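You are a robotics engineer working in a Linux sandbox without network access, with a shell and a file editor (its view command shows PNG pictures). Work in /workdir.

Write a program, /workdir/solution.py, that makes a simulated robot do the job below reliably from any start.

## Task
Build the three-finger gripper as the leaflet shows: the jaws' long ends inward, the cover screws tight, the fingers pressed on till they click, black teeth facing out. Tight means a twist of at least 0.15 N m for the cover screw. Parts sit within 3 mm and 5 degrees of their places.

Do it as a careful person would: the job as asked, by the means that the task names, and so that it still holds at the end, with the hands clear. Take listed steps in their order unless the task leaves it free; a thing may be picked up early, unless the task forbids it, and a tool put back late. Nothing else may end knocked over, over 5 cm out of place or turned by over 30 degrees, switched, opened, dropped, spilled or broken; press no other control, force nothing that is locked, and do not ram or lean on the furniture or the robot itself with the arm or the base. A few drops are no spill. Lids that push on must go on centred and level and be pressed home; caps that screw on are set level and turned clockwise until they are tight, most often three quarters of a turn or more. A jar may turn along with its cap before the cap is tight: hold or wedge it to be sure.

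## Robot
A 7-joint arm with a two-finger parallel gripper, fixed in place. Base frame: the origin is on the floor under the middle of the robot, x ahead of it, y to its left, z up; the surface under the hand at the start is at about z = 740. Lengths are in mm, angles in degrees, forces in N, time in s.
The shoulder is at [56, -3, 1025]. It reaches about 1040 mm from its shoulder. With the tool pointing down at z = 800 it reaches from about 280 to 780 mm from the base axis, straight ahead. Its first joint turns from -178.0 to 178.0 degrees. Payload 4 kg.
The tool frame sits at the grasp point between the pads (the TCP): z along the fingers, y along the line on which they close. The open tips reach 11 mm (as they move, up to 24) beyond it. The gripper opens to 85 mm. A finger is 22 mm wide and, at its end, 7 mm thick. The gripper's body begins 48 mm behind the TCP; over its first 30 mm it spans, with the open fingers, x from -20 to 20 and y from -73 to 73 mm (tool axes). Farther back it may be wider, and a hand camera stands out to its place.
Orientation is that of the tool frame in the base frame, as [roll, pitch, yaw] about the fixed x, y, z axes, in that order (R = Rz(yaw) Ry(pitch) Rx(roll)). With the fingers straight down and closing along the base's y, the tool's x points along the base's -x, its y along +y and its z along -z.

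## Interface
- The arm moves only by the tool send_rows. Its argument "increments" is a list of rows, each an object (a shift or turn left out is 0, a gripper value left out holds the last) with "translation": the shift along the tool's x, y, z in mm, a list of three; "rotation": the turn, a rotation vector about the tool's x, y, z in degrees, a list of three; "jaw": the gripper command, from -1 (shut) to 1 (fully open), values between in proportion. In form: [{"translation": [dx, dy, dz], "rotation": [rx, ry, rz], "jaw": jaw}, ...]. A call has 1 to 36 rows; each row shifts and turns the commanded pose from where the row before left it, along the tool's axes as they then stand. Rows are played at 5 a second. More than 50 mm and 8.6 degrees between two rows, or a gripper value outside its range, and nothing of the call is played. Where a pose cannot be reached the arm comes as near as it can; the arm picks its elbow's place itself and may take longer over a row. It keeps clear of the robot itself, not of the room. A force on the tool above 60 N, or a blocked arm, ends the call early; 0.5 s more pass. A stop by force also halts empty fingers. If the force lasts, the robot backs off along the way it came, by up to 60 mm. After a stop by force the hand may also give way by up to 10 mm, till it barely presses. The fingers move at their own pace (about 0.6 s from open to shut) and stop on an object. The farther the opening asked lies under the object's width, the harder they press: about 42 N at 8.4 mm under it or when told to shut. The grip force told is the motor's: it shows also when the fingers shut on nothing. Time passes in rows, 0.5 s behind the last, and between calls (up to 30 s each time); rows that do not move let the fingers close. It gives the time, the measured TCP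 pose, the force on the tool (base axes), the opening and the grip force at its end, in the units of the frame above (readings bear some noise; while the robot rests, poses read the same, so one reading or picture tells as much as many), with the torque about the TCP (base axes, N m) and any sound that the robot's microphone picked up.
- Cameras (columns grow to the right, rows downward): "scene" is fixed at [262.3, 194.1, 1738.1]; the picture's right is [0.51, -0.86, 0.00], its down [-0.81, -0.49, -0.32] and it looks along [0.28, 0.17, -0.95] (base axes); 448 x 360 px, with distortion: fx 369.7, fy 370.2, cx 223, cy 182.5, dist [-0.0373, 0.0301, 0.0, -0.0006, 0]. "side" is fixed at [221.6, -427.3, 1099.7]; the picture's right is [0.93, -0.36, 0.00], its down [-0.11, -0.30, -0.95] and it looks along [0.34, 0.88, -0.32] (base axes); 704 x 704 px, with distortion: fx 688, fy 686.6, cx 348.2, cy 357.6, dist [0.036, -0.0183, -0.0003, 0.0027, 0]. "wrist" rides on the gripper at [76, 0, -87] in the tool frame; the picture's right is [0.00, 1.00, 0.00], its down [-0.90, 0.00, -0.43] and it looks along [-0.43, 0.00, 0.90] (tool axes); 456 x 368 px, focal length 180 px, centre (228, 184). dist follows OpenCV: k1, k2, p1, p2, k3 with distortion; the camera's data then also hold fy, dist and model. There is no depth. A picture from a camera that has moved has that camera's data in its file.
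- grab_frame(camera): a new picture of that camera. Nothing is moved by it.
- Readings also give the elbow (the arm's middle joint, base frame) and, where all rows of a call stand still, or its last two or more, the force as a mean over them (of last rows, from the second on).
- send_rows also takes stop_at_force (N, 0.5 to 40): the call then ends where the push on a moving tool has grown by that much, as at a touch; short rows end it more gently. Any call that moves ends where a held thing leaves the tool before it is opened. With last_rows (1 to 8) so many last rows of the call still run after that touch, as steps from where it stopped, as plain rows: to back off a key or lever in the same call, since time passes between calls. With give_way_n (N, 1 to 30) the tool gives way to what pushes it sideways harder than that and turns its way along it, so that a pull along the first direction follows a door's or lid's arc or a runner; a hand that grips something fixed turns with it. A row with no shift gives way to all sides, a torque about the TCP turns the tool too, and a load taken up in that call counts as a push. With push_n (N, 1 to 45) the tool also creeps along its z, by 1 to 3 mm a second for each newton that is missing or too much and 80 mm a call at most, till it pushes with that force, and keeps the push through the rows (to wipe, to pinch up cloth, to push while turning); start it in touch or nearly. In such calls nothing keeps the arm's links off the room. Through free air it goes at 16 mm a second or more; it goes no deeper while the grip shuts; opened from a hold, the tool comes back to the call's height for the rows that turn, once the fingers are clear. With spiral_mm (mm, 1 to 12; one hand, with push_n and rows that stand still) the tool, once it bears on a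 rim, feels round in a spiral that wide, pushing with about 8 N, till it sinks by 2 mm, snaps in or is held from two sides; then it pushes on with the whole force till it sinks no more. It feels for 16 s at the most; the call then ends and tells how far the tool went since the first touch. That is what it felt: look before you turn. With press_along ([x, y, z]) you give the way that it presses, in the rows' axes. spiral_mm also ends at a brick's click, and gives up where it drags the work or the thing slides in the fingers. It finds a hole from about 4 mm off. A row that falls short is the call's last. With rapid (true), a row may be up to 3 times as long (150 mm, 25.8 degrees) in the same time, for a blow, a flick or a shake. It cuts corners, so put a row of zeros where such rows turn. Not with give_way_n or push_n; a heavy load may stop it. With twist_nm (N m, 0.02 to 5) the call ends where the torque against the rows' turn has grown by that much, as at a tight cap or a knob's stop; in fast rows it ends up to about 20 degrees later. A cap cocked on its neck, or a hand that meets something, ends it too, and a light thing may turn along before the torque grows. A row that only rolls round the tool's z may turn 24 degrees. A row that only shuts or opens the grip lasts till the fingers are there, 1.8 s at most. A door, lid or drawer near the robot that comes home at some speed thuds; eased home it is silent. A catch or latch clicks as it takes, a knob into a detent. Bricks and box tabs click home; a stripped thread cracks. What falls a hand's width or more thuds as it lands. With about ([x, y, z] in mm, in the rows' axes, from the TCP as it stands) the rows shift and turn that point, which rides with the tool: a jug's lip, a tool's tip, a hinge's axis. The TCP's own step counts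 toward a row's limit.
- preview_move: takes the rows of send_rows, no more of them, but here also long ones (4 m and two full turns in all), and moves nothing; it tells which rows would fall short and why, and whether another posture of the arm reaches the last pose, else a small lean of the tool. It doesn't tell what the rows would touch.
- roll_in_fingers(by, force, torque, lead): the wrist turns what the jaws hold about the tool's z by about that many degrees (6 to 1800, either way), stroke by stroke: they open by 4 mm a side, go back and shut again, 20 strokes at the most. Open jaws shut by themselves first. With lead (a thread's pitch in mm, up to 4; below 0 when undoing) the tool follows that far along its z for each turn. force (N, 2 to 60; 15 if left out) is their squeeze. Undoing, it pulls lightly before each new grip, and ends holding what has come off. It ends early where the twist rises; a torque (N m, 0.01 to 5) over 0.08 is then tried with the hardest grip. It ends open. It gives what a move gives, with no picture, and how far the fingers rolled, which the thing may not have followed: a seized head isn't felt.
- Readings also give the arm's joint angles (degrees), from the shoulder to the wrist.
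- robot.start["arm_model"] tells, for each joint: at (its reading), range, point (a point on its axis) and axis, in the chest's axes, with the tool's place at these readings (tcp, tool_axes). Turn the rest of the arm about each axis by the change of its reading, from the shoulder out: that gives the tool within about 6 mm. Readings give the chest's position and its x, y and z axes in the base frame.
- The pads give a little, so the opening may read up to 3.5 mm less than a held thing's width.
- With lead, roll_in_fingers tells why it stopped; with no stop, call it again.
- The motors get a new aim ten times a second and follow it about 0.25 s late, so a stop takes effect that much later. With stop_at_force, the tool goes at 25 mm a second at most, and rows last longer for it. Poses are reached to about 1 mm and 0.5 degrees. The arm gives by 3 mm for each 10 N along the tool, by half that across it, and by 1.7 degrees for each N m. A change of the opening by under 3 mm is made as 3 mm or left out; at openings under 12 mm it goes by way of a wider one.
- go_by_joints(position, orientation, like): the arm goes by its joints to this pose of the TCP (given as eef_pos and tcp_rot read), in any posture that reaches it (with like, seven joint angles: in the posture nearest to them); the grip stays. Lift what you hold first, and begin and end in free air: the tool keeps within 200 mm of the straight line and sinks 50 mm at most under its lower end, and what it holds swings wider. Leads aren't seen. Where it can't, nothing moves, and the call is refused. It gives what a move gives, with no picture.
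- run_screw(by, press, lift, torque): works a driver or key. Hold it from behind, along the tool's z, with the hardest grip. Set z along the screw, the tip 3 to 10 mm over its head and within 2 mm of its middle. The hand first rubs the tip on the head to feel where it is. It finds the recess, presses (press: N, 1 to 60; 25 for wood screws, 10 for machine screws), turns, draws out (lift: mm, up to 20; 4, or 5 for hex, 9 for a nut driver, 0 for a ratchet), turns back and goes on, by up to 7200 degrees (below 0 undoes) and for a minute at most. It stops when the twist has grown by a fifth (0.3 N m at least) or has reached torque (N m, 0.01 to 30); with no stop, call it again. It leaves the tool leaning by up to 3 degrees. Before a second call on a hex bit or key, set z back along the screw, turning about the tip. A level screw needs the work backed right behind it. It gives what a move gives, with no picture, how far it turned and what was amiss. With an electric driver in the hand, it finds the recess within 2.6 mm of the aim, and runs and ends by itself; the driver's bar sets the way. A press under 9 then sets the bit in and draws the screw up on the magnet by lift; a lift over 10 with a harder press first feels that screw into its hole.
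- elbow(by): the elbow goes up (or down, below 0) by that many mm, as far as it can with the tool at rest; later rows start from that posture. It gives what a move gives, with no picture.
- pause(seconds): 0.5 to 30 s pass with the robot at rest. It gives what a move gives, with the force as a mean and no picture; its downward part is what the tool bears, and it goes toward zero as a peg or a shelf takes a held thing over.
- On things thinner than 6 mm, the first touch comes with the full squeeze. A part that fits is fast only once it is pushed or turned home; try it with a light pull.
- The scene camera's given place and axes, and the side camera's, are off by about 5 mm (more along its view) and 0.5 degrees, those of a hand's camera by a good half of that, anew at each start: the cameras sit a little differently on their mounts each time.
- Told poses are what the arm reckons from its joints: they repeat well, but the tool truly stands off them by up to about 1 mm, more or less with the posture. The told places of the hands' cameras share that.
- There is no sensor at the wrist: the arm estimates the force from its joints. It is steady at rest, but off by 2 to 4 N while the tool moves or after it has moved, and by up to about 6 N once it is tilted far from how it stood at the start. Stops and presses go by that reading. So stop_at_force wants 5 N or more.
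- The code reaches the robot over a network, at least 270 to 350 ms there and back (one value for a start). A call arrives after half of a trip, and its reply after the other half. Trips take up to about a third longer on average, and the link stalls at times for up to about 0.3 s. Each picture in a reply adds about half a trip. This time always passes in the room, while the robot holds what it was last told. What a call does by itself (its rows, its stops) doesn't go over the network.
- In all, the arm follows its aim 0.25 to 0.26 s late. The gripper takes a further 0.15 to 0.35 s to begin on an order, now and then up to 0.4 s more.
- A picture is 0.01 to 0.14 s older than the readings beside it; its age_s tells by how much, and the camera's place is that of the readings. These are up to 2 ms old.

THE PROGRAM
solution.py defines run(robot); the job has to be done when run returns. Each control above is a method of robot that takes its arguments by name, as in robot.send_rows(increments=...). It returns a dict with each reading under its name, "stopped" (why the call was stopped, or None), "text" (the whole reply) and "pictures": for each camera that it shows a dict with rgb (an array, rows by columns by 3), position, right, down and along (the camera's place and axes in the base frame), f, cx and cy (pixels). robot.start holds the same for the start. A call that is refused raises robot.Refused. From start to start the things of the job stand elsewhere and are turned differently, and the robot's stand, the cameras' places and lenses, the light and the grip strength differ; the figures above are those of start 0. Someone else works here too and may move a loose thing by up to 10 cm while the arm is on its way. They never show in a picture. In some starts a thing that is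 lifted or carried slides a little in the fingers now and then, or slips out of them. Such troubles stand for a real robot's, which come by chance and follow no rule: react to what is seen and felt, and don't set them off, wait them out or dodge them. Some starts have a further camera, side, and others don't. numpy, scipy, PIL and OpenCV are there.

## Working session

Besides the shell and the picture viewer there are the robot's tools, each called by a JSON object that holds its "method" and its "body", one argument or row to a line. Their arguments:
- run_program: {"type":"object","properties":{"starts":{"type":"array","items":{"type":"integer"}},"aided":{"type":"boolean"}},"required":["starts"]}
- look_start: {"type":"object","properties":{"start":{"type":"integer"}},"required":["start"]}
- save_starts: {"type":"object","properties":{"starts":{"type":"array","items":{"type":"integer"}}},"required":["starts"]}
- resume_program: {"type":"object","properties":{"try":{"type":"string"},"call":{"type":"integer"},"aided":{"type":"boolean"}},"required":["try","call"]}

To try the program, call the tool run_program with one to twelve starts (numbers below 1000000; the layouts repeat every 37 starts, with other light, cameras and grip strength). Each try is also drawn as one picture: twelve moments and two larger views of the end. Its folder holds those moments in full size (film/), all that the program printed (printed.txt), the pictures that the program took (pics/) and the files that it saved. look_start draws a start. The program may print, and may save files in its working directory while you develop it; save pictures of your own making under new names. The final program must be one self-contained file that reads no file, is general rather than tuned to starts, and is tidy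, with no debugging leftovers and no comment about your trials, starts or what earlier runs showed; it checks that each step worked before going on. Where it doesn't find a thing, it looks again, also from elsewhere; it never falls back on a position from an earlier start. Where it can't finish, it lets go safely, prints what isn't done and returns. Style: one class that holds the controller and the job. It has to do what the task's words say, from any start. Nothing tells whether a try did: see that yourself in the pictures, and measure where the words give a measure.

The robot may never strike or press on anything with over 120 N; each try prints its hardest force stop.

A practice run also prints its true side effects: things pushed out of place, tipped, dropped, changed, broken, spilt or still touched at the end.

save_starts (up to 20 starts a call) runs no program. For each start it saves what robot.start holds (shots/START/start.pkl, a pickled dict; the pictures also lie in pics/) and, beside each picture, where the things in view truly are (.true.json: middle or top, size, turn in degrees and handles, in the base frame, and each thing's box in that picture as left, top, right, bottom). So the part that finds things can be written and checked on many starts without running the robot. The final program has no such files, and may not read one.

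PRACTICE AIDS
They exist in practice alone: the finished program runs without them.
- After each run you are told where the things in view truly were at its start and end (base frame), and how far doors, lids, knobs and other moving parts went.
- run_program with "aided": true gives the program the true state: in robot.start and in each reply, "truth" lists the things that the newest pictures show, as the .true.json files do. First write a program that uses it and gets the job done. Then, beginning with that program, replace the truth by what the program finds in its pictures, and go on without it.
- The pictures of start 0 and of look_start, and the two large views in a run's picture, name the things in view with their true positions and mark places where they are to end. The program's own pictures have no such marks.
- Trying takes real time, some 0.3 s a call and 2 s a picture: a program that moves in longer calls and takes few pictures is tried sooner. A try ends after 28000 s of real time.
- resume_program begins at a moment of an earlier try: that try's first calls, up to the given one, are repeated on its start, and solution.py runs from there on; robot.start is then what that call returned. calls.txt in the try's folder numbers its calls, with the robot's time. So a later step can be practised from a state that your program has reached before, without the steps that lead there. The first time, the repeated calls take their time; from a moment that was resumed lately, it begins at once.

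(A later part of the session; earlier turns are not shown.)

```bash
cd /workdir && sed -n 331,600p src/70_job.py
```

```text
        plans = []
        for end, goals, easy_lean, detour in stages:
            if goals and all(plan.price > detour + 1 for plan in plans):
                plan = plan_move(thing, goals, easy_lean, bodies, self.bench, self.tool)
                if plan:
                    plan.end, plan.price = end, plan.price + detour
                    plans.append(plan)
        return min(plans, key=lambda plan: plan.price, default=None)

    def approach(self, kind):
        """Hovers over the part of a kind that is best to take and checks it from there; gives the plan if all is well."""
        shown = []
        for tries in range(5):
            things = [thing for thing in self.at_hand(kind) if not thing.level] or self.at_hand(kind)
            if not things:
                return None
            plans = list(filter(None, map(self.plan_for, things)))
            if not plans and not things[0].level:
                neighbours = [other for other in self.loose if gap_between(other, things[0]) < other.shape.radius + 35]
                plans = list(filter(None, map(self.plan_for, neighbours)))
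            if not plans:
                return self.free_up(things[0])
            plan = min(plans, key=lambda plan: plan.price + 40 * max(0, 0.7 - plan.thing.score))
            self.last_place, hover = middle_of(plan.thing), self.above(plan.pick)
            miss = inverse(self.tool) @ hover
            there = np.linalg.norm(miss[:3, 3]) < 25 and np.linalg.norm(turn_vector(miss)) < 25
            seen = any(plan.thing is thing for thing in shown) or not plan.thing.level
            if seen and (tries > 1 or (there and plan.thing.away < 280)):
                self.travel(hover)
                return plan
            if tries == 4:
                return self.recheck(plan.thing)
            self.travel(self.viewpoint(self.last_place, 220, (70, -70, 0)[tries % 3]) if there and tries else hover)
            self.set_opening(plan.opening)
            count = len(self.at_hand(plan.thing.kind))
            shown = self.observe(self.look())
            plan.thing.score -= 0.04
            if len(self.at_hand(plan.thing.kind)) < min(count, self.wanting(plan.thing.kind)):
                return self.recheck(plan.thing)

    def free_up(self, thing):
        """Where no grip has room: a closer look at the part, and after that a light drag away from what hems it in."""
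        if not thing.level:
            self.forget(thing)
            tool, way = plan_drag(thing, self.bodies(), self.bench)
            self.perched.append(thing)
            self.touch(tool, 0, 5)
            self.move(raised(self.tool, -1.2), 2)
            self.move(shifted(self.tool, way - 1.2 * Z_AXIS), 3, stop_at_force=14)
            self.rise()
        self.recheck(thing)

    def pick(self, plan):
        """Closes the fingers on a part; false, after a new look at it, if it is not as it was thought to be."""
        thing, width = plan.thing, plan.hold.width
        self.set_opening(plan.opening)
        self.lower(plan.pick)
        miss = (inverse(self.tool) @ plan.pick)[:3, 3]
        if self.tool[2, 3] < plan.pick[2, 3] + 2:
            self.set_opening(max(width - 10, 0))
        if self.squeeze > width or not -4.5 < self.opening - width < 2:
            self.set_opening(plan.opening)
            self.rise()
            self.recheck(thing)
            return False
        self.forget(thing)
        grip = shifted(plan.grip, miss * (1, 0, 1))
        self.held = Record(kind=thing.kind, shape=thing.shape, grip=grip, hold=plan.hold)
        fit = self.fit_grip(self.look(), np.eye(3), (1, 1, 0.02, 0.02, 0.02, 3 if plan.hold.axis is None else 0.3))
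        self.held.grip = fit.grip if fit.support > 0.3 else grip
        return True

    def fit_grip(self, view, axes, spread, slide=0):
        """Fits the held part's shift and turn, along some axes, after it has slid down by some length."""
        frame = raised(self.tool @ self.held.grip, -slide)
        pivot = pose(apply(frame, self.held.hold.point), axes)

        def place(values, _):
            return pivot @ pose(values[:3], values[3:]) @ inverse(pivot) @ frame

        fit = fit_edges(self.held.shape, [view], place, spread, (3.5, 2.5, 1.5, 1.5))
        fit.grip = inverse(self.tool) @ place(fit.values, 0)
        return fit

    def check_grip(self):
        """Looks whether the held part has slid in the fingers, and gives the view."""
        view, axes = self.look(), self.tool[:3, :3]
        kept = self.fit_grip(view, axes, (0.2, 0.2, 0.02, 0.02, 0.02, 0.2))
        slid = max((self.fit_grip(view, axes, (0.6, 0.3, 1, 0.1, 2, 0.3), slide) for slide in (0, 3, 6, 9, 12)),
                   key=lambda fit: fit.support)
        fit = slid if slid.support > kept.support + 0.08 else kept
        if fit.support < 0.2:
            raise RuntimeError(f'the {self.held.kind.name} has shifted in the fingers')
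        self.held.grip = fit.grip
        return view

    def let_go(self, opening):
        """Eases the push off, opens the fingers and rises; gives the part as it was left."""
        thing = make_thing(self.held.kind, self.tool @ self.held.grip)
        self.held, self.last_place = None, middle_of(thing)
        if self.reply['ft_force'][2] > 8:
            self.move(raised(self.tool, 0.3 * (self.reply['ft_force'][2] - 5)), 3)
        self.set_opening(opening)
        self.move(raised(self.tool, 25), 6)
        return thing

    def set_down(self, plan):
        self.travel(self.above(plan.goal @ inverse(self.held.grip)))
        self.check_grip()
        self.lower(raised(plan.goal, -1.5) @ inverse(self.held.grip), 5)
        thing = self.let_go(plan.release)
        thing.frame = stood_up(thing.kind, plan.goal) if plan.end == 'standing' else plan.goal
        self.loose.append(thing)
        self.moves += 1
        self.rise()

    # ------------------------------------------------------------ building

    def sink(self, target, entry, slack):
        """Lets the held part down into its place, feeling for the way where it catches; true once it is within a slack."""
        self.lower(raised(target, entry + 2))
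        if not self.move(raised(target, max(entry - 7, 0)), 1.5, stop_at_force=7):
            self.move(raised(target, -2 * (not self.held.kind.drop)), 2.5, stop_at_force=7)
        if self.tool[2, 3] > target[2, 3] + slack:
            self.move(raised(target, -2), 1.5, stop_at_force=9)
        if self.tool[2, 3] > target[2, 3] + slack:
            self.send([{}] * 8, push_n=10, spiral_mm=4, press_along=(self.tool[:3, :3].T @ UPRIGHT).tolist())
        return self.tool[2, 3] < target[2, 3] + slack + 0.5

    def press_to_click(self, clicks):
        """Pushes down ever harder until more than so many clicks have been heard."""
        for force in (16, 24, 34):
            if self.clicks == clicks:
                self.move(raised(self.tool, -4 - force / 2.5), 1.2, stop_at_force=force)
        return self.clicks > clicks

    def insert(self, plan):
        kind = self.held.kind
        local = inverse(self.housing.frame) @ plan.goal
        self.travel(self.above(plan.goal @ inverse(self.held.grip), kind.entry - kind.drop + 12))
        view = self.check_grip()
        goal = self.refit(self.housing, view, (0.7, 0.7, 0.1, 0.2)).frame @ local
        clicks = self.clicks
        if not self.sink(goal @ inverse(self.held.grip), kind.entry - kind.drop, kind.slack):
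            raise RuntimeError(f'the {kind.name} does not go home')
        loose = kind is FINGER and not self.press_to_click(clicks)
        self.seated.append(make_thing(kind, raised(self.housing.frame @ local, -kind.drop)))
        self.unsettled += self.seated[-1:] * bool(loose or kind.drop)
        self.moves = 0
        self.let_go(plan.release)
        self.rise()

    def press_home(self, thing):
        """Presses on a part that was let go short of its seat, and feels that it is down."""
        opening, spot = (0, (-10, 0)) if thing.kind is FINGER else (21, (0, 0))
        tool, clicks = upright_over(thing, opening, 0, spot), self.clicks
        for force in (6, 14):
            height = self.touch(tool, opening, force)
            clicked = thing.kind is FINGER and self.press_to_click(clicks)
            self.rise()
            if clicked or abs(height) < (1 if thing.kind is FINGER else 2):
                return
        raise RuntimeError(f'the {thing.kind.name} does not sink home')

    def advance(self, kind):
        """Takes the next step with the parts of a kind: a search, a move to a better place, or the move to a seat."""
        if self.lost or not self.at_hand(kind):
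            return self.search(self.lost or kind)
        plan = self.approach(kind)
        if plan and self.pick(plan):
            (self.insert if plan.end == 'seated' else self.set_down)(plan)

    def install(self, kind):
        for _ in range(10 + 8 * kind.count):
            self.persist(self.advance, kind)
            while self.unsettled:
                self.persist(self.press_home, self.unsettled.pop())
            if not self.wanting(kind):
                return
        raise RuntimeError(f'a {kind.name} does not get to its place')

    def stroke(self):
        """Turns a screw clockwise in the hardest grip; true if its corners prised the pads apart as it turns no more."""
        self.set_opening(0)
        widths, stopped = [self.opening], None
        while len(widths) < 6 and not stopped:
            stopped = self.send([{'rotation': [0, 0, 24]}] * 2)
            widths.append(self.opening)
        self.set_opening(21)
        if stopped or min(widths) < 9 or self.send([{'rotation': [0, 0, -24]}] * 10):
            raise RuntimeError('the fingers lost the head of a screw')
        return (widths - np.minimum.accumulate(widths)).max() > 0.6

    def tighten(self, screw):
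        """Turns a screw in until the grip has twice slipped round its head, which takes well over the twist asked for."""
        home = make_thing(SCREW, shifted(screw.frame, (0, 0, TABLE + SCREW_HOME - screw.frame[2, 3])))
        tool = upright_over(home, 13, 6.2, twists=(120,))
        self.set_opening(21)
        self.travel(self.above(tool, 32))
        tool = shifted(tool, self.refit(screw, self.look(), (1, 1, 3, 0.1)).values[:3] * (1, 1, 0))
        if not self.lower(tool) and self.tool[2, 3] > tool[2, 3] + 1.5:
            raise RuntimeError('the fingers met something beside a screw')
        slips = 0
        for _ in range(14):
            slips += slips < 2 and self.stroke()
        self.rise()
        height = self.touch(upright_over(home, 0, 0), 0)
        self.rise()
        screw.frame = raised(home.frame, np.clip(height, 0, SCREW_TRAVEL))
        if slips < 2 or height > 1.5:
            raise RuntimeError('a screw does not come down tight')
        self.tight.append(screw)

    def recover(self):
        """Puts a held part down on a bare spot, and lifts the open hand clear."""
        if self.held:
            self.rise()
            thing = make_thing(self.held.kind, self.tool @ self.held.grip)
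            spot = free_spot(middle_of(thing), self.bodies(), self.bench)
            turned = spin(heading(spot) - heading(middle_of(thing))) @ thing.frame
            lowest = apply(turned, thing.shape.corners)[:, 2].min()
            goal = shifted(turned, spot - (*apply(turned, thing.shape.centre)[:2], lowest))
            self.travel(self.above(goal @ inverse(self.held.grip)))
            self.lower(raised(goal, -2) @ inverse(self.held.grip), 5)
            self.loose.append(self.let_go(min(self.opening + 14, WIDEST)))
        self.rise()

    def persist(self, step, *arguments):
        """Takes a step, and takes it again after a setback."""
        for attempt in range(8):
            try:
                if attempt:
                    self.recover()
                return step(*arguments)
            except (RuntimeError, self.robot.Refused) as setback:
                reason = setback
                print(f'Setback: {reason}.')
        raise RuntimeError(reason)

    def build(self):
        self.persist(self.survey)
        for kind in ORDER:
            self.install(kind)
            if kind is SCREW:
                for screw in [thing for thing in self.seated if thing.kind is SCREW]:
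                    self.persist(self.tighten, screw)

    def run(self):
        try:
            self.build()
        except RuntimeError as reason:
            print(f'Gave up: {reason}.')
        try:
            self.recover()
            self.move(raised(self.tool, 80), 25)
        except (RuntimeError, self.robot.Refused) as reason:
            print(f'The hand could not withdraw as planned: {reason}.')
        missing = [f'{self.wanting(kind)} {kind.name} not fitted' for kind in ORDER if self.wanting(kind)]
        missing += [f'{SCREW.count - len(self.tight)} screw not tight'] * (len(self.tight) < SCREW.count)
        print('Not done: ' + ', '.join(missing) + '.' if missing else 'The gripper is built.')


def run(robot):
    GripperBuilder(robot).run()
```

```bash
cd /workdir/dev && cat ev.sh; cat debug.py; cat stress.py; cat full.py; ls ../runs | tail -30; cat ed.py
```

```text
#!/bin/bash
# ev.sh run start from-pattern count : events after a pattern
grep -n -E "^(PICK|INSERT|SET DOWN|TESTDROP|SEARCH|EXAMINE|FREE|PRINT|FEEL|TIGHTEN|RECOVER|REFUSED|Trace|  stray)" /workdir/runs/$(printf %03d $1)_start$2/log.txt | sed -E 's/ +/ /g; s/pick \[.*\] place \[[^]]*\] //' | cut -c1-${W:-200}
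import pickle, time, traceback, builtins
np.set_printoptions(precision=1, suppress=True, linewidth=200)
_log = open('log.txt', 'w')
def log(*a): _log.write(' '.join(map(str, a)) + '\n'); _log.flush()
def print(*a): log('PRINT', *a); builtins.print(*a)
class Spy:
    def __init__(s, robot): s.r = robot; s.start = robot.start; s.Refused = robot.Refused; s.n = 0; s.truth = None; s.pic = None
    def __getattr__(s, name):
        def call(**kw):
            s.n += 1
            try: r = getattr(s.r, name)(**kw)
            except s.Refused as e: log('REFUSED', name, e); raise
            if r.get('truth'): s.truth = r['truth']
            if name == 'grab_frame': s.pic = r['pictures']['wrist']; return r
            t = pose(r['eef_pos'], Rotation.from_euler('xyz', r['tcp_rot'], degrees=True).as_matrix())
            rows = kw.get('increments', [])
            extra = {k: v for k, v in r.items() if not k.startswith('stopped') and k not in ('mean force', 'text', 't', 'eef_pos', 'tcp_rot', 'ft_force', 'wrist_torque', 'grip_width', 'gripper_force', 'joint angles', 'elbow', "joints allow a turn about the tool's z of", 'chest position', 'chest axes', 'pictures', 'truth')}
            log(f"   #{s.n} t{r['t']:.0f} {name[:4]}{len(rows)}", {k: v for k, v in kw.items() if k not in ('increments', 'press_along', 'like', 'position', 'orientation')} or '', np.array(r['eef_pos']), polar(t)[3:], 'F', np.array(r['ft_force']), 'w', r['grip_width'], 'q', np.array(r['joint angles']).round()[[2, 3, 5, 6]], str(r.get('stopped') or '')[:60], extra or '')
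            return r
        return call
def brief(x): return f"{x.kind.name}@{middle_of(x)} y{heading(x.frame[:3, 0]):.0f} tilt{np.degrees(np.arccos(np.clip(x.frame[2, 2], -1, 1))):.0f}"
class Debug(GripperBuilder):
    shots = 0
    def truly(s, kind, point):
        word = kind.name.split()[-1]; T = [t for t in (s.robot.truth or []) if t['name'].split()[-1] == word]
        if not T: return 'no truth'
        t = min(T, key=lambda t: np.linalg.norm(np.subtract(t['centre'], point))); return f"true {t['centre']} y{t['yaw']} tilt{t['tilt']} err{np.subtract(point, t['centre'])}"
    def look(s):
        v = super().look(); s.shots += 1; v.number = s.shots
        pack = lambda L: [(x.kind.name, x.frame) for x in L if hasattr(x, 'kind')]
        pickle.dump(dict(pic=s.robot.pic, tool=s.tool, w=s.opening, mount=s.mount, truth=s.robot.truth, fixed=pack(s.fixed), loose=pack(s.loose), racked=pack(s.perched), seated=pack(s.seated), held=s.held and (s.held.kind.name, s.held.grip), call=s.robot.n), open(f'v{s.shots:03d}.pkl', 'wb'))
        log('  look', s.shots); return v
    def observe(s, view, reach=340):
        t = time.process_time(); shown = super().observe(view, reach)
        log(f'  observe {view.number} {time.process_time() - t:.1f}s', [f'{x.kind.name[:4]} {x.score:.2f}' for x in shown], 'loose', len(s.loose)); return shown
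    def refit(s, thing, view, spread):
        f = super().refit(thing, view, spread); log('  refit', thing.kind.name, f.values, f'sup {f.support:.2f} len {f.length:.0f}'); return f
    def fit_grip(s, view, axes, spread, slide=0):
        r = super().fit_grip(view, axes, spread, slide); s.sups = getattr(s, 'sups', []) + [f'{r.support:.2f}']; return r
    def tell_grip(s, word, old):
        x = make_thing(s.held.kind, s.tool @ s.held.grip); p = s.held.hold.point
        log(f'  grip {word} sup', ' '.join(s.sups), 'shift', apply(s.held.grip, p) - apply(old, p), 'turn', turn_vector(s.held.grip @ inverse(old)), brief(x), s.truly(x.kind, middle_of(x))); s.sups = []
    def check_grip(s):
        old = s.held.grip
        try: return super().check_grip()
        finally:
            if s.held: s.tell_grip('check', old)
    def survey(s):
        super().survey(); log('SURVEY housing', s.housing.frame[:3, 3], heading(s.housing.frame[:3, 0]), 'mount', s.mount[:3, 3], turn_vector(s.mount), 'rack', (inverse(s.housing.frame) @ s.fixed[2].frame)[:3, 3])
        for x in s.loose: log('   ', brief(x), f'{x.score:.2f} {x.away:.0f}')
        pickle.dump(vars(s.bench), open('bench.dat', 'wb'))
    def pick(s, p):
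        log(f'PICK {brief(p.thing)} score {p.thing.score:.2f} {p.end} price {p.price:.1f} w{p.hold.width}/{p.opening}/{p.release} pick', polar(p.pick), 'place', polar(p.goal @ inverse(p.grip)), s.truly(p.thing.kind, middle_of(p.thing))); ok = super().pick(p); s.tell_grip('pick', p.grip) if ok else log('PICK FAILED'); return ok
    def insert(s, p): log('INSERT', s.held.kind.name, p.goal[:3, 3], 'tool', (p.goal @ inverse(s.held.grip))[:3, 3]); return super().insert(p)
    def set_down(s, *a): log('SET DOWN'); return super().set_down(*a)
    def search(s, k): log('SEARCH', k.name); return super().search(k)
    def recover(s): log('RECOVER'); return super().recover()
    def touch(s, *a): h = super().touch(*a); log('FEEL', round(h, 1)); return h
    def free_up(s, x): log('FREE UP', brief(x), x.level); return super().free_up(x)
    def examine(s, k, p, known):
        log('EXAMINE', k.name, p); x = super().examine(k, p, known); log('EXAMINED', f'{brief(x)} {x.score:.2f} ' + s.truly(k, middle_of(x))); return x
    def tighten(s, x):
        log('TIGHTEN')
        if SKIP: return s.tight.append(x)
        return super().tighten(x)
_fit_stray = fit_stray
def fit_stray(clues, near): x = _fit_stray(clues, near); log('  stray', near, brief(x), f'{x.score:.2f}'); return x
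def run(robot):
    g = Debug(Spy(robot))
    try: g.run()
    except Exception: log(traceback.format_exc()); builtins.print(traceback.format_exc()[-500:])
    log('CPU', time.process_time())
class Stress(Debug):
    armed = False
    def __init__(s, robot):
        s.rng = np.random.default_rng(int(np.asarray(robot.start['pictures']['wrist']['rgb'], float).sum()) % 100000 + SEED); s.count = {}; super().__init__(robot)
    def pick(s, p):
        ok = super().pick(p); k = p.thing.kind
        s.armed = ok and s.count.get(k.name, 0) < (k.count + 1) // 2 and s.rng.random() < (0.6 if p.end == 'seated' else 0.15) * (0.4 if k is COVER else 1)
        return ok
    def send(s, rows, **o):
        if s.armed and s.held and len(rows) > 8 and not o:
            s.armed = False; kind = s.held.kind; s.count[kind.name] = s.count.get(kind.name, 0) + 1
            k = int(s.rng.uniform(0.3, 1) * (len(rows) - 2)); s.held = None; s.squeeze = min(85, s.opening + 16)
            rows = rows[:k + 4] + [{}] * 3; rows[k] = dict(rows[k], jaw=2 * s.squeeze / 85 - 1); super().send(rows)
            s.lost, s.last_place = kind, s.tool[:3, 3]; log('TESTDROP', kind.name, apply(inverse(s.housing.frame), s.tool[:3, 3]))
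            raise RuntimeError('test drop')
        return super().send(rows, **o)
SEED = 1
def run(robot):
    g = Stress(Spy(robot))
    try: g.run()
    except Exception: log(traceback.format_exc()); builtins.print(traceback.format_exc()[-500:])
    log('CPU', time.process_time())
SKIP = False
023_start8
024_start34
024_start4
024_start6
025_start12
025_start18
025_start2
025_start20
025_start21
025_start22
025_start23
025_start24
025_start26
025_start27
025_start5
025_start9
026_start6
027_start6
028_start0
028_start10
028_start14
028_start15
028_start23
028_start29
028_start30
028_start32
028_start33
028_start35
028_start36
028_start7
def sub(f, a, b, n=1):
    f='/workdir/src/'+f; s = open(f).read(); assert s.count(a) >= 1, (f, a); s = s.replace(a, b) if n == 0 else s.replace(a, b, n); open(f, 'w').write(s)
def between(f, a, b, new):
    f='/workdir/src/'+f; s = open(f).read(); i = s.index(a); j = s.index(b, i) if b else len(s); open(f, 'w').write(s[:i] + new + s[j:])
```

```bash
cd /workdir/dev && ls ../runs/028_*10* | head -20; sed -n 985,1200p ../runs/028_*start10/log.txt 2>/dev/null | cut -c1-190 | grep -v "^ *send" | head -150
```

```text
bench.dat
calls.txt
film
film.png
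log.txt
pics
printed.txt
solution.py
v001.pkl
v002.pkl
v003.pkl
v004.pkl
v005.pkl
v006.pkl
v007.pkl
v008.pkl
v009.pkl
v010.pkl
v011.pkl
v012.pkl
  grip pick sup 0.56 shift [ 0.5 -0.2  0.5] turn [-0.1  0.   0.1] finger@[586.7  91.9 750.5] y-2 tilt93 true [587.0, 92.0, 751.0] y-2.0 tilt93 err[-0.3 -0.1 -0.5]
SET DOWN
   #792 t1586 send25  [409.8 385.1 813.2] [ 46.9 -40.3   0.1] F [ 1.1 -1.1 -0.2] w 27.9 q [ 24.  45. 100.  39.]  
   #793 t1588 send1  [410.  384.9 813. ] [ 46.9 -40.3   0.2] F [ 1.1 -1.1 -0.3] w 27.9 q [ 24.  45. 100.  39.]  
  look 92
  grip check sup 0.59 0.68 0.41 0.42 0.25 0.26 shift [-0.6  0.1 -0.3] turn [ 0.  -0.9  0.1] finger@[409.8 368.7 812.6] y-0 tilt1 true [410.0, 369.0, 812.0] y0.0 tilt1 err[-0.2 -0.3  0.6]
   #795 t1590 send5 {'stop_at_force': 13} [408.5 384.9 781.5] [ 46.9 -39.    0.3] F [ 0.  -1.3  0. ] w 27.9 q [23. 47. 96. 38.]  
   #796 t1592 send4 {'stop_at_force': 9} [408.5 384.1 771.1] [ 47.  -39.    0.3] F [ 0.3 -1.   0.4] w 27.9 q [23. 47. 95. 37.]  
   #797 t1594 send4 {'stop_at_force': 6.5} [409.4 384.  769.6] [ 46.9 -39.    0.2] F [1.3 0.2 3.6] w 27.9 q [23. 47. 95. 37.]  
   #798 t1595 send2  [409.1 383.6 767.3] [ 46.9 -39.    0.2] F [ 0.3 -1.   1. ] w 40.3 q [23. 47. 94. 37.]  
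   #799 t1597 send6  [408.7 383.6 792.1] [ 46.9 -39.    0.2] F [-0.1 -1.2 -0.5] w 40.3 q [23. 47. 96. 38.]  
   #800 t1599 send4  [409.5 384.4 835.5] [ 46.9 -38.9   0.1] F [-0.5 -1.   0.5] w 40.3 q [ 25.  46. 100.  40.]  
   #801 t1608 send20  [406.2 368.3 832.5] [-42.   -0.   -0.1] F [0.4 0.1 1. ] w 40.3 q [ 39.  92.  55. -20.]  
   #802 t1609 elbo0 {'by': 300} [406.4 368.4 832.8] [-42.   -0.   -0.1] F [ 1.8 -0.7 -0.2] w 40.3 q [ 24.  92.  51. -30.]  {'out of reach, approached as far as the arm can': 'row 1'}
   #803 t1611 send2  [406.4 368.3 832.7] [-42.   -0.   -0.1] F [ 1.6 -0.7 -0.4] w 34.4 q [ 24.  92.  51. -30.]  
   #804 t1612 send1  [406.4 368.3 832.7] [-42.   -0.   -0.1] F [ 1.7 -0.6 -0.3] w 34.4 q [ 24.  92.  51. -30.]  
  look 93
  observe 93 0.8s ['fing 0.76'] loose 4
   #806 t1619 send4  [407.5 367.9 834.1] [-42.4  -0.   -0.1] F [-0.1  0.   1.3] w 34.4 q [ 24.  92.  52. -30.]  
PICK finger@[409.4 367.9 768. ] y-0 tilt0 score 0.76 seated price 0.1 w22/34/34 pick [ 42.1 548.9 768.7 -42.1  -0.    0. ] place [ 18.  646.4 846.7 -18.    0.    0. ] true [410.0, 368.0, 768
   #807 t1622 send8 {'stop_at_force': 16} [407.1 367.1 782.9] [-41.8  -0.   -0.2] F [1.1 0.8 1.7] w 34.4 q [ 22.  94.  45. -28.]  
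   #808 t1624 send4 {'stop_at_force': 12} [407.3 368.1 773.2] [-42.3  -0.   -0.1] F [1.1 0.3 1.9] w 34.4 q [ 21.  94.  44. -28.]  
   #809 t1626 send5 {'stop_at_force': 9.5} [407.6 368.5 768.5] [-42.3   0.1  -0.1] F [1.  0.1 1.6] w 34.4 q [ 21.  94.  43. -28.]  
   #810 t1628 send2  [407.5 368.4 768.4] [-42.3   0.2   0.4] F [ 0.7 -0.7  1.5] w 22.1 q [ 21.  95.  42. -28.]  
   #811 t1629 send1  [407.5 368.4 768.4] [-42.3   0.2   0.4] F [ 0.6 -0.7  1.6] w 22.1 q [ 21.  95.  42. -28.]  
  look 94
  grip pick sup 0.42 shift [-0.3  0.6 -0.2] turn [-0.   0.   0.1] finger@[409.2 367.8 767.9] y-0 tilt0 true [410.0, 368.0, 768.0] y-1.0 tilt0 err[-0.8 -0.2 -0.1]
INSERT finger [616.7 199.9 818. ] tool [615.1 200.5 846.5]
   #813 t1631 send12  [407.9 368.  829.1] [-42.3   0.2   0.4] F [2.1 0.3 0.6] w 12.4 q [ 23.  93.  50. -30.] stopped in row 5: the held thing left the tool; the commande 
TESTDROP finger [-166.7  168.2   89. ]
PRINT Setback: test drop.
RECOVER
   #814 t1632 send3  [408.1 367.9 854.4] [-42.2   0.2   0.4] F [ 0.2 -0.3  0.8] w 12.4 q [ 24.  91.  53. -31.]  
SEARCH finger
   #815 t1634 send2  [408.2 367.8 854.1] [-42.2   0.2   0.4] F [ 0.3 -0.3  0.9] w 85.3 q [ 24.  91.  54. -31.]  
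   #816 t1637 send8  [438.7 342.6 927.3] [-77.   -0.   -0.1] F [ 1.  -0.2  0.9] w 85.3 q [ 35.  84.  67. -63.]  
   #817 t1638 elbo0 {'by': 300} [438.8 342.7 927.6] [-77.  -0.   0.] F [1.2 0.3 1.9] w 85.3 q [ 30.  84.  66. -66.]  {'out of reach, approached as far as the arm can': 'row 1'}
   #818 t1639 send1  [438.8 342.7 927.4] [-77.   -0.   -0.1] F [1.2 0.2 1.9] w 85.3 q [ 30.  84.  66. -66.]  
  look 95
  observe 95 0.8s [] loose 4
   #820 t1643 send8  [447.7 365.  926.5] [-42.1   0.1   0.2] F [ 0.9 -0.2  1.1] w 85.3 q [ 20.  79.  66. -36.]  
   #821 t1644 send1  [447.7 365.  926.6] [-42.1   0.1   0.2] F [ 0.8 -0.1  0.9] w 85.3 q [ 20.  79.  66. -36.]  
  look 96
  observe 96 0.6s [] loose 4
   #823 t1649 send15  [410.1 409.  926.3] [42.  -0.  -0.2] F [ 0.3 -1.1  1.5] w 85.3 q [-4. 77. 66. 35.]  
   #824 t1650 send1  [410.  409.  926.4] [41.9  0.1 -0.2] F [ 0.3 -1.2  1.5] w 85.3 q [-4. 77. 66. 35.]  
  look 97
  observe 97 0.6s [] loose 4
   #826 t1653 send8  [386.6 401.8 927.2] [77. -0.  0.] F [1.8 1.3 1.5] w 85.3 q [-14.  82.  65.  65.]  
   #827 t1654 send1  [386.5 401.8 927. ] [77.  -0.   0.1] F [1.7 1.3 1.5] w 85.3 q [-14.  82.  65.  65.]  
  look 98
  observe 98 0.7s [] loose 4
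EXAMINE finger [365.9 368.  755. ]
   #829 t1661 send7  [360.6 375.2 849.5] [80.1  0.1  0. ] F [1.3 0.  2.1] w 85.3 q [-13.  96.  49.  66.]  
   #830 t1662 send1  [360.6 375.3 849.6] [80.1  0.1  0. ] F [1.3 0.1 2.1] w 85.3 q [-13.  96.  49.  66.]  
  look 99
   #832 t1665 send8  [365.9 379.2 849.3] [44.2 -0.2  0.3] F [1.8 0.4 1.1] w 85.3 q [-4. 94. 50. 37.]  
   #833 t1666 send1  [365.8 379.  849.2] [44.2 -0.2  0.3] F [1.8 0.5 1.1] w 85.3 q [-4. 94. 50. 37.]  
  look 100
   #835 t1670 send11  [356.8 357.3 839.3] [ 0.4 13.1 -0.2] F [2.1 0.8 2.4] w 85.3 q [  8. 114.  24.   1.]  
   #836 t1671 send1  [356.8 357.3 839.1] [ 0.4 13.1 -0.2] F [2.  0.9 2.3] w 85.3 q [  8. 114.  24.   1.]  
  look 101
   #838 t1674 send11  [375.8 368.1 848.3] [-44.4  -0.   -0. ] F [ 1.  -0.6  0.1] w 85.3 q [ 24.  96.  51. -34.]  
   #839 t1675 send1  [375.7 368.2 848.5] [-44.4  -0.    0.1] F [ 1.  -0.7  0. ] w 85.3 q [ 23.  96.  51. -34.]  
  look 102
   #841 t1678 send8  [374.1 361.6 849.2] [-80.    0.2  -0.2] F [ 1.3 -0.1 -0.3] w 85.3 q [ 34.  97.  53. -62.]  
   #842 t1680 elbo0 {'by': 300} [374.5 361.7 849.1] [-80.    0.2  -0.1] F [ 1.8 -1.1  1.1] w 85.3 q [  4.  96.  49. -82.]  {'out of reach, approached as far as the arm can': 'row 1'}
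   #843 t1681 send1  [374.3 361.5 848.9] [-80.    0.2  -0.2] F [ 1.7 -1.1  1.1] w 85.3 q [  5.  96.  49. -82.]  
  look 103
  stray [365.7 370.8 755. ] finger@[354.7 367.9 753.4] y-160 tilt91 0.37
EXAMINED finger@[354.7 367.9 753.4] y-160 tilt91 0.37 true [367.0, 368.0, 754.0] y180.0 tilt90 err[-12.3  -0.1  -0.6]
   #845 t1720 send36  [ 403.9 -347.5 1046.6] [ 0.1 17.8  0. ] F [2.1 1.9 1. ] w 85.3 q [21. 95. 55. 13.]  
   #846 t1721 send1  [ 404.  -347.4 1046.7] [ 0.1 17.8  0. ] F [2.1 2.  0.9] w 85.3 q [21. 95. 55. 13.]  
  look 104
  observe 104 0.3s [] loose 4
   #848 t1725 send11  [ 494.7 -188.1 1050.8] [ 0.  17.9  0.2] F [0.8 0.7 1.4] w 85.3 q [12. 97. 55.  7.]  
   #849 t1726 send1  [ 494.8 -188.2 1050.7] [ 0.  17.9  0.2] F [0.8 0.7 1.3] w 85.3 q [12. 97. 55.  8.]  
  look 105
  observe 105 0.8s ['fing 0.75'] loose 4
   #851 t1730 send11  [ 530.5   -7.6 1050.1] [-0.2 17.9  0. ] F [1.3 0.  0.7] w 85.3 q [ 3. 97. 55.  1.]  
   #852 t1731 send1  [ 530.5   -7.6 1050.1] [-0.3 17.9  0. ] F [1.2 0.  0.7] w 85.3 q [ 3. 97. 55.  1.]  
  look 106
  observe 106 0.5s ['fing 0.79'] loose 4
   #854 t1735 send11  [ 499.9  173.7 1049.2] [ 0.4 18.3 -0.4] F [2.9 0.3 2.1] w 85.3 q [-7. 97. 54. -5.]  
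   #855 t1736 send1  [ 500.   173.6 1049.4] [ 0.5 18.3 -0.4] F [2.9 0.4 2.1] w 85.3 q [-7. 97. 54. -5.]  
  look 107
  observe 107 1.1s ['fing 0.83'] loose 4
   #857 t1741 send11  [ 411.3  335.3 1050.6] [-0.2 18.   0.2] F [0.9 0.  1.5] w 85.3 q [-16.  94.  56. -11.]  
   #858 t1742 send1  [ 411.4  335.1 1050.6] [-0.2 18.   0.2] F [1.  0.  1.4] w 85.3 q [-16.  94.  56. -11.]  
  look 108
  observe 108 0.3s [] loose 4
   #860 t1746 send11  [ 271.2  454.9 1049.5] [-0.1 17.7 -0.1] F [ 2.3 -1.3  0.7] w 85.3 q [-25.  91.  57. -16.]  
   #861 t1747 send1  [ 271.3  454.9 1049.8] [-0.1 17.8 -0.1] F [ 2.2 -1.2  0.8] w 85.3 q [-25.  91.  57. -16.]  
  look 109
  observe 109 0.7s [] loose 4
   #863 t1751 send11  [  99.5  519.7 1050.1] [ 0.2 18.3  0.2] F [1.3 0.2 2.3] w 85.3 q [-31.  88.  58. -20.]  
   #864 t1753 elbo0 {'by': 300} [  99.5  520.1 1050.3] [ 0.1 18.3  0.2] F [0.9 0.6 1. ] w 85.3 q [ -5.  88.  57. -10.]  {'out of reach, approached as far as the arm can': 'row 1'}
   #865 t1754 send1  [  99.6  520.2 1050.1] [ 0.1 18.3  0.2] F [0.9 0.7 0.9] w 85.3 q [ -5.  88.  57. -10.]  
  look 110
  observe 110 0.3s [] loose 4
   #867 t1762 send32  [593.6 162.6 929.5] [-77.2   0.2  -0.1] F [ 0.7 -0.2 -0.1] w 85.3 q [ 31.  73.  72. -64.]  
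   #868 t1763 elbo0 {'by': 300} [593.6 162.9 929.7] [-77.1   0.2  -0. ] F [0.7 0.2 0.6] w 85.3 q [ 24.  73.  70. -67.]  {'out of reach, approached as far as the arm can': 'row 1'}
   #869 t1764 send1  [593.5 162.8 929.7] [-77.1   0.2  -0. ] F [0.7 0.2 0.5] w 85.3 q [ 24.  73.  70. -67.]  
  look 111
  observe 111 0.7s [] loose 4
   #871 t1768 send8  [611.3 183.1 926.9] [-42.6   0.2  -0.1] F [ 1.  -0.9  0.6] w 85.3 q [ 15.  67.  72. -37.]  
   #872 t1769 send1  [611.2 183.  927.2] [-42.7   0.2  -0.1] F [ 1.  -0.9  0.5] w 85.3 q [ 15.  67.  72. -37.]  
  look 112
  observe 112 0.7s [] loose 4
   #874 t1774 send15  [591.9 236.4 927.5] [42.7  0.2 -0. ] F [ 1.8 -0.7  0.8] w 85.3 q [-8. 66. 72. 37.]  
   #875 t1775 send1  [591.9 236.4 927.5] [42.7  0.2 -0. ] F [ 1.7 -0.6  0.7] w 85.3 q [-8. 66. 72. 37.]  
  look 113
  observe 113 0.8s [] loose 4
   #877 t1779 send8  [568.1 239.4 926.8] [77.2  0.3  0.2] F [1.6 0.1 0.7] w 85.3 q [-16.  71.  70.  67.]  
   #878 t1780 send1  [567.9 239.4 926.8] [77.2  0.3  0.3] F [1.5 0.  0.8] w 85.3 q [-16.  71.  70.  67.]  
  look 114
  observe 114 0.4s ['fing 0.82'] loose 4
   #880 t1790 send26  [706.1 -33.5 929.1] [-77.5   0.1   0.2] F [1.7 0.5 1.7] w 85.3 q [ 26.  46.  84. -68.]  
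   #881 t1792 elbo0 {'by': 300} [706.4 -33.8 929.4] [-78.    0.2   0.2] F [-0.1  0.3  1. ] w 85.3 q [ 15.  45.  83. -72.]  {'out of reach, approached as far as the arm can': 'row 1'}
   #882 t1793 send1  [706.3 -33.7 928.9] [-77.9   0.2   0.1] F [-0.1  0.3  1.1] w 85.3 q [ 15.  45.  83. -72.]  
  look 115
  observe 115 0.4s [] loose 4
   #884 t1796 send8  [728.7 -22.3 926.4] [-42.6   0.1  -0.1] F [ 1.2 -0.4  0.3] w 85.3 q [  9.  35.  88. -40.]  
   #885 t1797 send1  [728.7 -22.2 926.9] [-42.7   0.1  -0.1] F [ 1.2 -0.3  0.2] w 85.3 q [  9.  35.  88. -40.]  
  look 116
  observe 116 0.6s [] loose 4
   #887 t1802 send15  [728.2  35.1 927.2] [42.6  0.1 -0.2] F [ 0.7 -0.4  0.6] w 85.3 q [-6. 35. 87. 41.]  
   #888 t1803 send1  [728.2  35.  926.9] [42.6  0.1 -0.2] F [ 0.8 -0.3  0.5] w 85.3 q [-6. 35. 87. 41.]  
  look 117
  observe 117 0.9s [] loose 4
   #890 t1808 send12  [706.3  46.3 926.9] [78.   0.1  0.2] F [-0.1 -1.   0.9] w 85.3 q [-14.  44.  83.  73.]  
   #891 t1809 send1  [706.2  46.2 927.1] [78.   0.1  0.2] F [-0.1 -1.1  1. ] w 85.3 q [-14.  44.  83.  73.]  
  look 118
  observe 118 0.1s [] loose 4
EXAMINE finger [625.  141.4 806. ]
   #893 t1815 send9  [624.5 151.3 899.6] [80.1 -0.   0.2] F [2.1 0.3 1.9] w 85.3 q [-17.  67.  69.  70.]  
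   #894 t1816 send1  [624.6 151.4 899.7] [80.   0.   0.2] F [2.  0.3 1.9] w 85.3 q [-17.  67.  69.  70.]  
  look 119
   #896 t1819 send8  [630.1 149.7 900. ] [44.5 -0.  -0. ] F [-0.4 -1.5  1.8] w 85.3 q [-9. 66. 69. 39.]  
   #897 t1820 send1  [630.2 149.7 900.1] [44.5 -0.  -0. ] F [-0.4 -1.4  1.8] w 85.3 q [-9. 66. 69. 39.]  
  look 120
   #899 t1824 send12  [595.6 134.1 884.6] [ 0.1 25.4 -0.2] F [1.2 1.4 2.2] w 85.3 q [  3. 108.  18.   1.]  
   #900 t1825 send1  [595.5 134.2 884.5] [ 0.1 25.4 -0.2] F [1.3 1.5 2.3] w 85.3 q [  3. 108.  18.   1.]  
  look 121
   #902 t1829 send12  [633.5 136.2 900. ] [-44.4  -0.1  -0.2] F [ 0.5 -0.7  1. ] w 85.3 q [ 18.  67.  70. -37.]  
   #903 t1830 send1  [633.4 136.3 900.2] [-44.3  -0.1  -0.2] F [ 0.6 -0.7  1.1] w 85.3 q [ 18.  67.  70. -37.]  
  look 122
   #905 t1833 send8  [627.9 132.1 899.6] [-80.1  -0.2   0.1] F [ 1.1 -0.1  1.2] w 85.3 q [ 26.  69.  70. -68.]  
   #906 t1834 elbo0 {'by': 300} [628.1 132.  899.9] [-80.   -0.2   0.1] F [0.4 0.4 0.2] w 85.3 q [ 16.  69.  69. -73.]  {'out of reach, approached as far as the arm can': 'row 1'}
   #907 t1835 send1  [628.  132.1 899.6] [-80.   -0.2   0.1] F [0.4 0.5 0.2] w 85.3 q [ 16.  69.  69. -73.]  
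```

```bash
cd /workdir/dev && W=220 ./ev.sh 28 10 | awk -F: '$1>990' | head -50; cat sv.py; python3 sv.py 3 1 plain 28/10:95 28/10:96 28/10:97 28/10:99 28/10:100 28/10:101
```

```text
1004:PICK finger@[409.4 367.9 768. ] y-0 tilt0 score 0.76 seated price 0.1 w22/34/34 true [410.0, 368.0, 768.0] y0.0 tilt0 err[-0.6 -0.1 0. ]
1012:INSERT finger [616.7 199.9 818. ] tool [615.1 200.5 846.5]
1014:TESTDROP finger [-166.7 168.2 89. ]
1015:PRINT Setback: test drop.
1016:RECOVER
1018:SEARCH finger
1037:EXAMINE finger [365.9 368. 755. ]
1054: stray [365.7 370.8 755. ] finger@[354.7 367.9 753.4] y-160 tilt91 0.37
1055:EXAMINED finger@[354.7 367.9 753.4] y-160 tilt91 0.37 true [367.0, 368.0, 754.0] y180.0 tilt90 err[-12.3 -0.1 -0.6]
1119:EXAMINE finger [625. 141.4 806. ]
1136: stray [621.8 150.3 809. ] finger@[615. 150.5 791.8] y49 tilt120 0.03
1137:EXAMINED finger@[615. 150.5 791.8] y49 tilt120 0.03 true [440.0, 174.0, 750.0] y-157.0 tilt93 err[175. -23.5 41.8]
1138:EXAMINE finger [709. -86.6 860. ]
1154: stray [714.8 -92.7 863. ] finger@[704.5 -92. 855.5] y10 tilt70 0.39
1155:EXAMINED finger@[704.5 -92. 855.5] y10 tilt70 0.39 true [464.0, -109.0, 750.0] y-63.0 tilt93 err[240.5 17. 105.5]
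1156:EXAMINE finger [574.7 199.9 820. ]
1172:EXAMINED finger@[574.7 199.9 848. ] y0 tilt0 0.00 true [440.0, 174.0, 750.0] y-157.0 tilt93 err[134.7 25.9 98. ]
1186:PICK finger@[704.5 -92. 855.5] y10 tilt70 score 0.31 standing price 9.8 w22/34/34 true [464.0, -109.0, 750.0] y-63.0 tilt93 err[240.5 17. 105.5]
1194:SET DOWN
1222:EXAMINE finger [ 525.3 -233.9 768. ]
1240: stray [ 519.1 -219.1 773. ] finger@[ 520.8 -216.2 765.9] y101 tilt57 0.40
1241:EXAMINED finger@[ 520.8 -216.2 765.9] y101 tilt57 0.40 true [464.0, -109.0, 750.0] y-63.0 tilt93 err[ 56.8 -107.2 15.9]
1254:PICK finger@[ 520.8 -216.2 765.9] y101 tilt57 score 0.32 standing price 9.9 w22/34/34 true [464.0, -109.0, 750.0] y-63.0 tilt93 err[ 56.8 -107.2 15.9]
1262:SET DOWN
1267:PRINT Setback: the finger has shifted in the fingers.
1268:RECOVER
1295:EXAMINE finger [ 490.2 -249.5 773.7]
1314: stray [ 490.1 -282.7 761. ] finger@[ 487.1 -277.3 758.2] y-49 tilt84 0.48
1315:EXAMINED finger@[ 487.1 -277.3 758.2] y-49 tilt84 0.48 true [464.0, -109.0, 750.0] y-63.0 tilt93 err[ 23.1 -168.3 8.2]
1329:PICK finger@[ 487.1 -277.3 758.2] y-49 tilt84 score 0.40 standing price 14.4 w22/34/34 true [464.0, -109.0, 750.0] y-63.0 tilt93 err[ 23.1 -168.3 8.2]
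1337:SET DOWN
1363:EXAMINE finger [ 476.3 -275. 768. ]
1382: stray [ 479.1 -293.2 773. ] finger@[ 480.5 -284.1 773.3] y62 tilt137 0.39
1383:EXAMINED finger@[ 480.5 -284.1 773.3] y62 tilt137 0.39 true [464.0, -109.0, 750.0] y-63.0 tilt93 err[ 16.5 -175.1 23.3]
1399:PICK finger@[ 480.5 -284.1 773.3] y62 tilt137 score 0.31 standing price 30.2 w22/34/34 true [464.0, -109.0, 750.0] y-63.0 tilt93 err[ 16.5 -175.1 23.3]
1407:SET DOWN
1413:PRINT Setback: the finger has shifted in the fingers.
1414:RECOVER
1441:EXAMINE finger [ 477.2 -275.3 801.5]
1459: stray [ 462.1 -278.5 767. ] finger@[ 468.2 -272.2 770. ] y50 tilt136 0.44
1460:EXAMINED finger@[ 468.2 -272.2 770. ] y50 tilt136 0.44 true [464.0, -109.0, 750.0] y-63.0 tilt93 err[ 4.2 -163.2 20. ]
1474:PICK finger@[ 468.2 -272.2 770. ] y50 tilt136 score 0.36 standing price 25.2 w22/34/34 true [464.0, -109.0, 750.0] y-63.0 tilt93 err[ 4.2 -163.2 20. ]
1482:SET DOWN
1489:PRINT Setback: the finger has shifted in the fingers.
1490:RECOVER
1516:EXAMINE finger [ 477.3 -275.6 788.2]
1534: stray [ 480.1 -275.8 773. ] finger@[ 475.8 -280.2 771.2] y-129 tilt131 0.40
1535:EXAMINED finger@[ 475.8 -280.2 771.2] y-129 tilt131 0.40 true [464.0, -109.0, 750.0] y-63.0 tilt93 err[ 11.8 -171.2 21.2]
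1548:PICK finger@[ 475.8 -280.2 771.2] y-129 tilt131 score 0.32 standing price 23.1 w22/34/34 true [464.0, -109.0, 750.0] y-63.0 tilt93 err[ 11.8 -171.2 21.2]
1556:SET DOWN
"""sv.py cols scale [c<box>] run:shot ... : saved looks with the beliefs drawn in"""
from data import *
KN={k.name:k for k in ORDER+[HOUSING,RACK,FITTINGS]}
def loadv(f):
    d=pickle.load(open(f,'rb')); v=make_view(d['pic'],d['tool'],d['w'],d['mount']); v.rgb=d['pic']['rgb']; v.d=d
    for k in ('fixed','loose','racked','seated'): setattr(v,k,[make_thing(KN[n],F) for n,F in d[k]])
    v.held=[make_thing(KN[d['held'][0]],d['tool']@d['held'][1])] if d['held'] else []; v.truth=d['truth']; return v
def path_of(a):
    r,n=a.split(':'); r,s=r.split('/'); return f'/workdir/runs/{int(r):03d}_start{s}/v{int(n):03d}.pkl'
if __name__=='__main__':
    ims=[]; box=None; plain=False; sc=float(sys.argv[2])
    for a in sys.argv[3:]:
        if a[0]=='c': box=int(a[1:]); continue
        if a=='plain': plain=True; continue
        v=loadv(path_of(a)); B=[] if plain else v.held+v.fixed+v.loose+v.racked+v.seated
        im=overlay(v,B,3)
        if box: im=im[3*max(0,190-box//2):3*(190+box//2),3*(228-box//2):3*(228+box//2)]
        ims.append(label(cv2.resize(im,None,fx=sc/3,fy=sc/3,interpolation=cv2.INTER_AREA),a))
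    tile(ims,int(sys.argv[1]))
```

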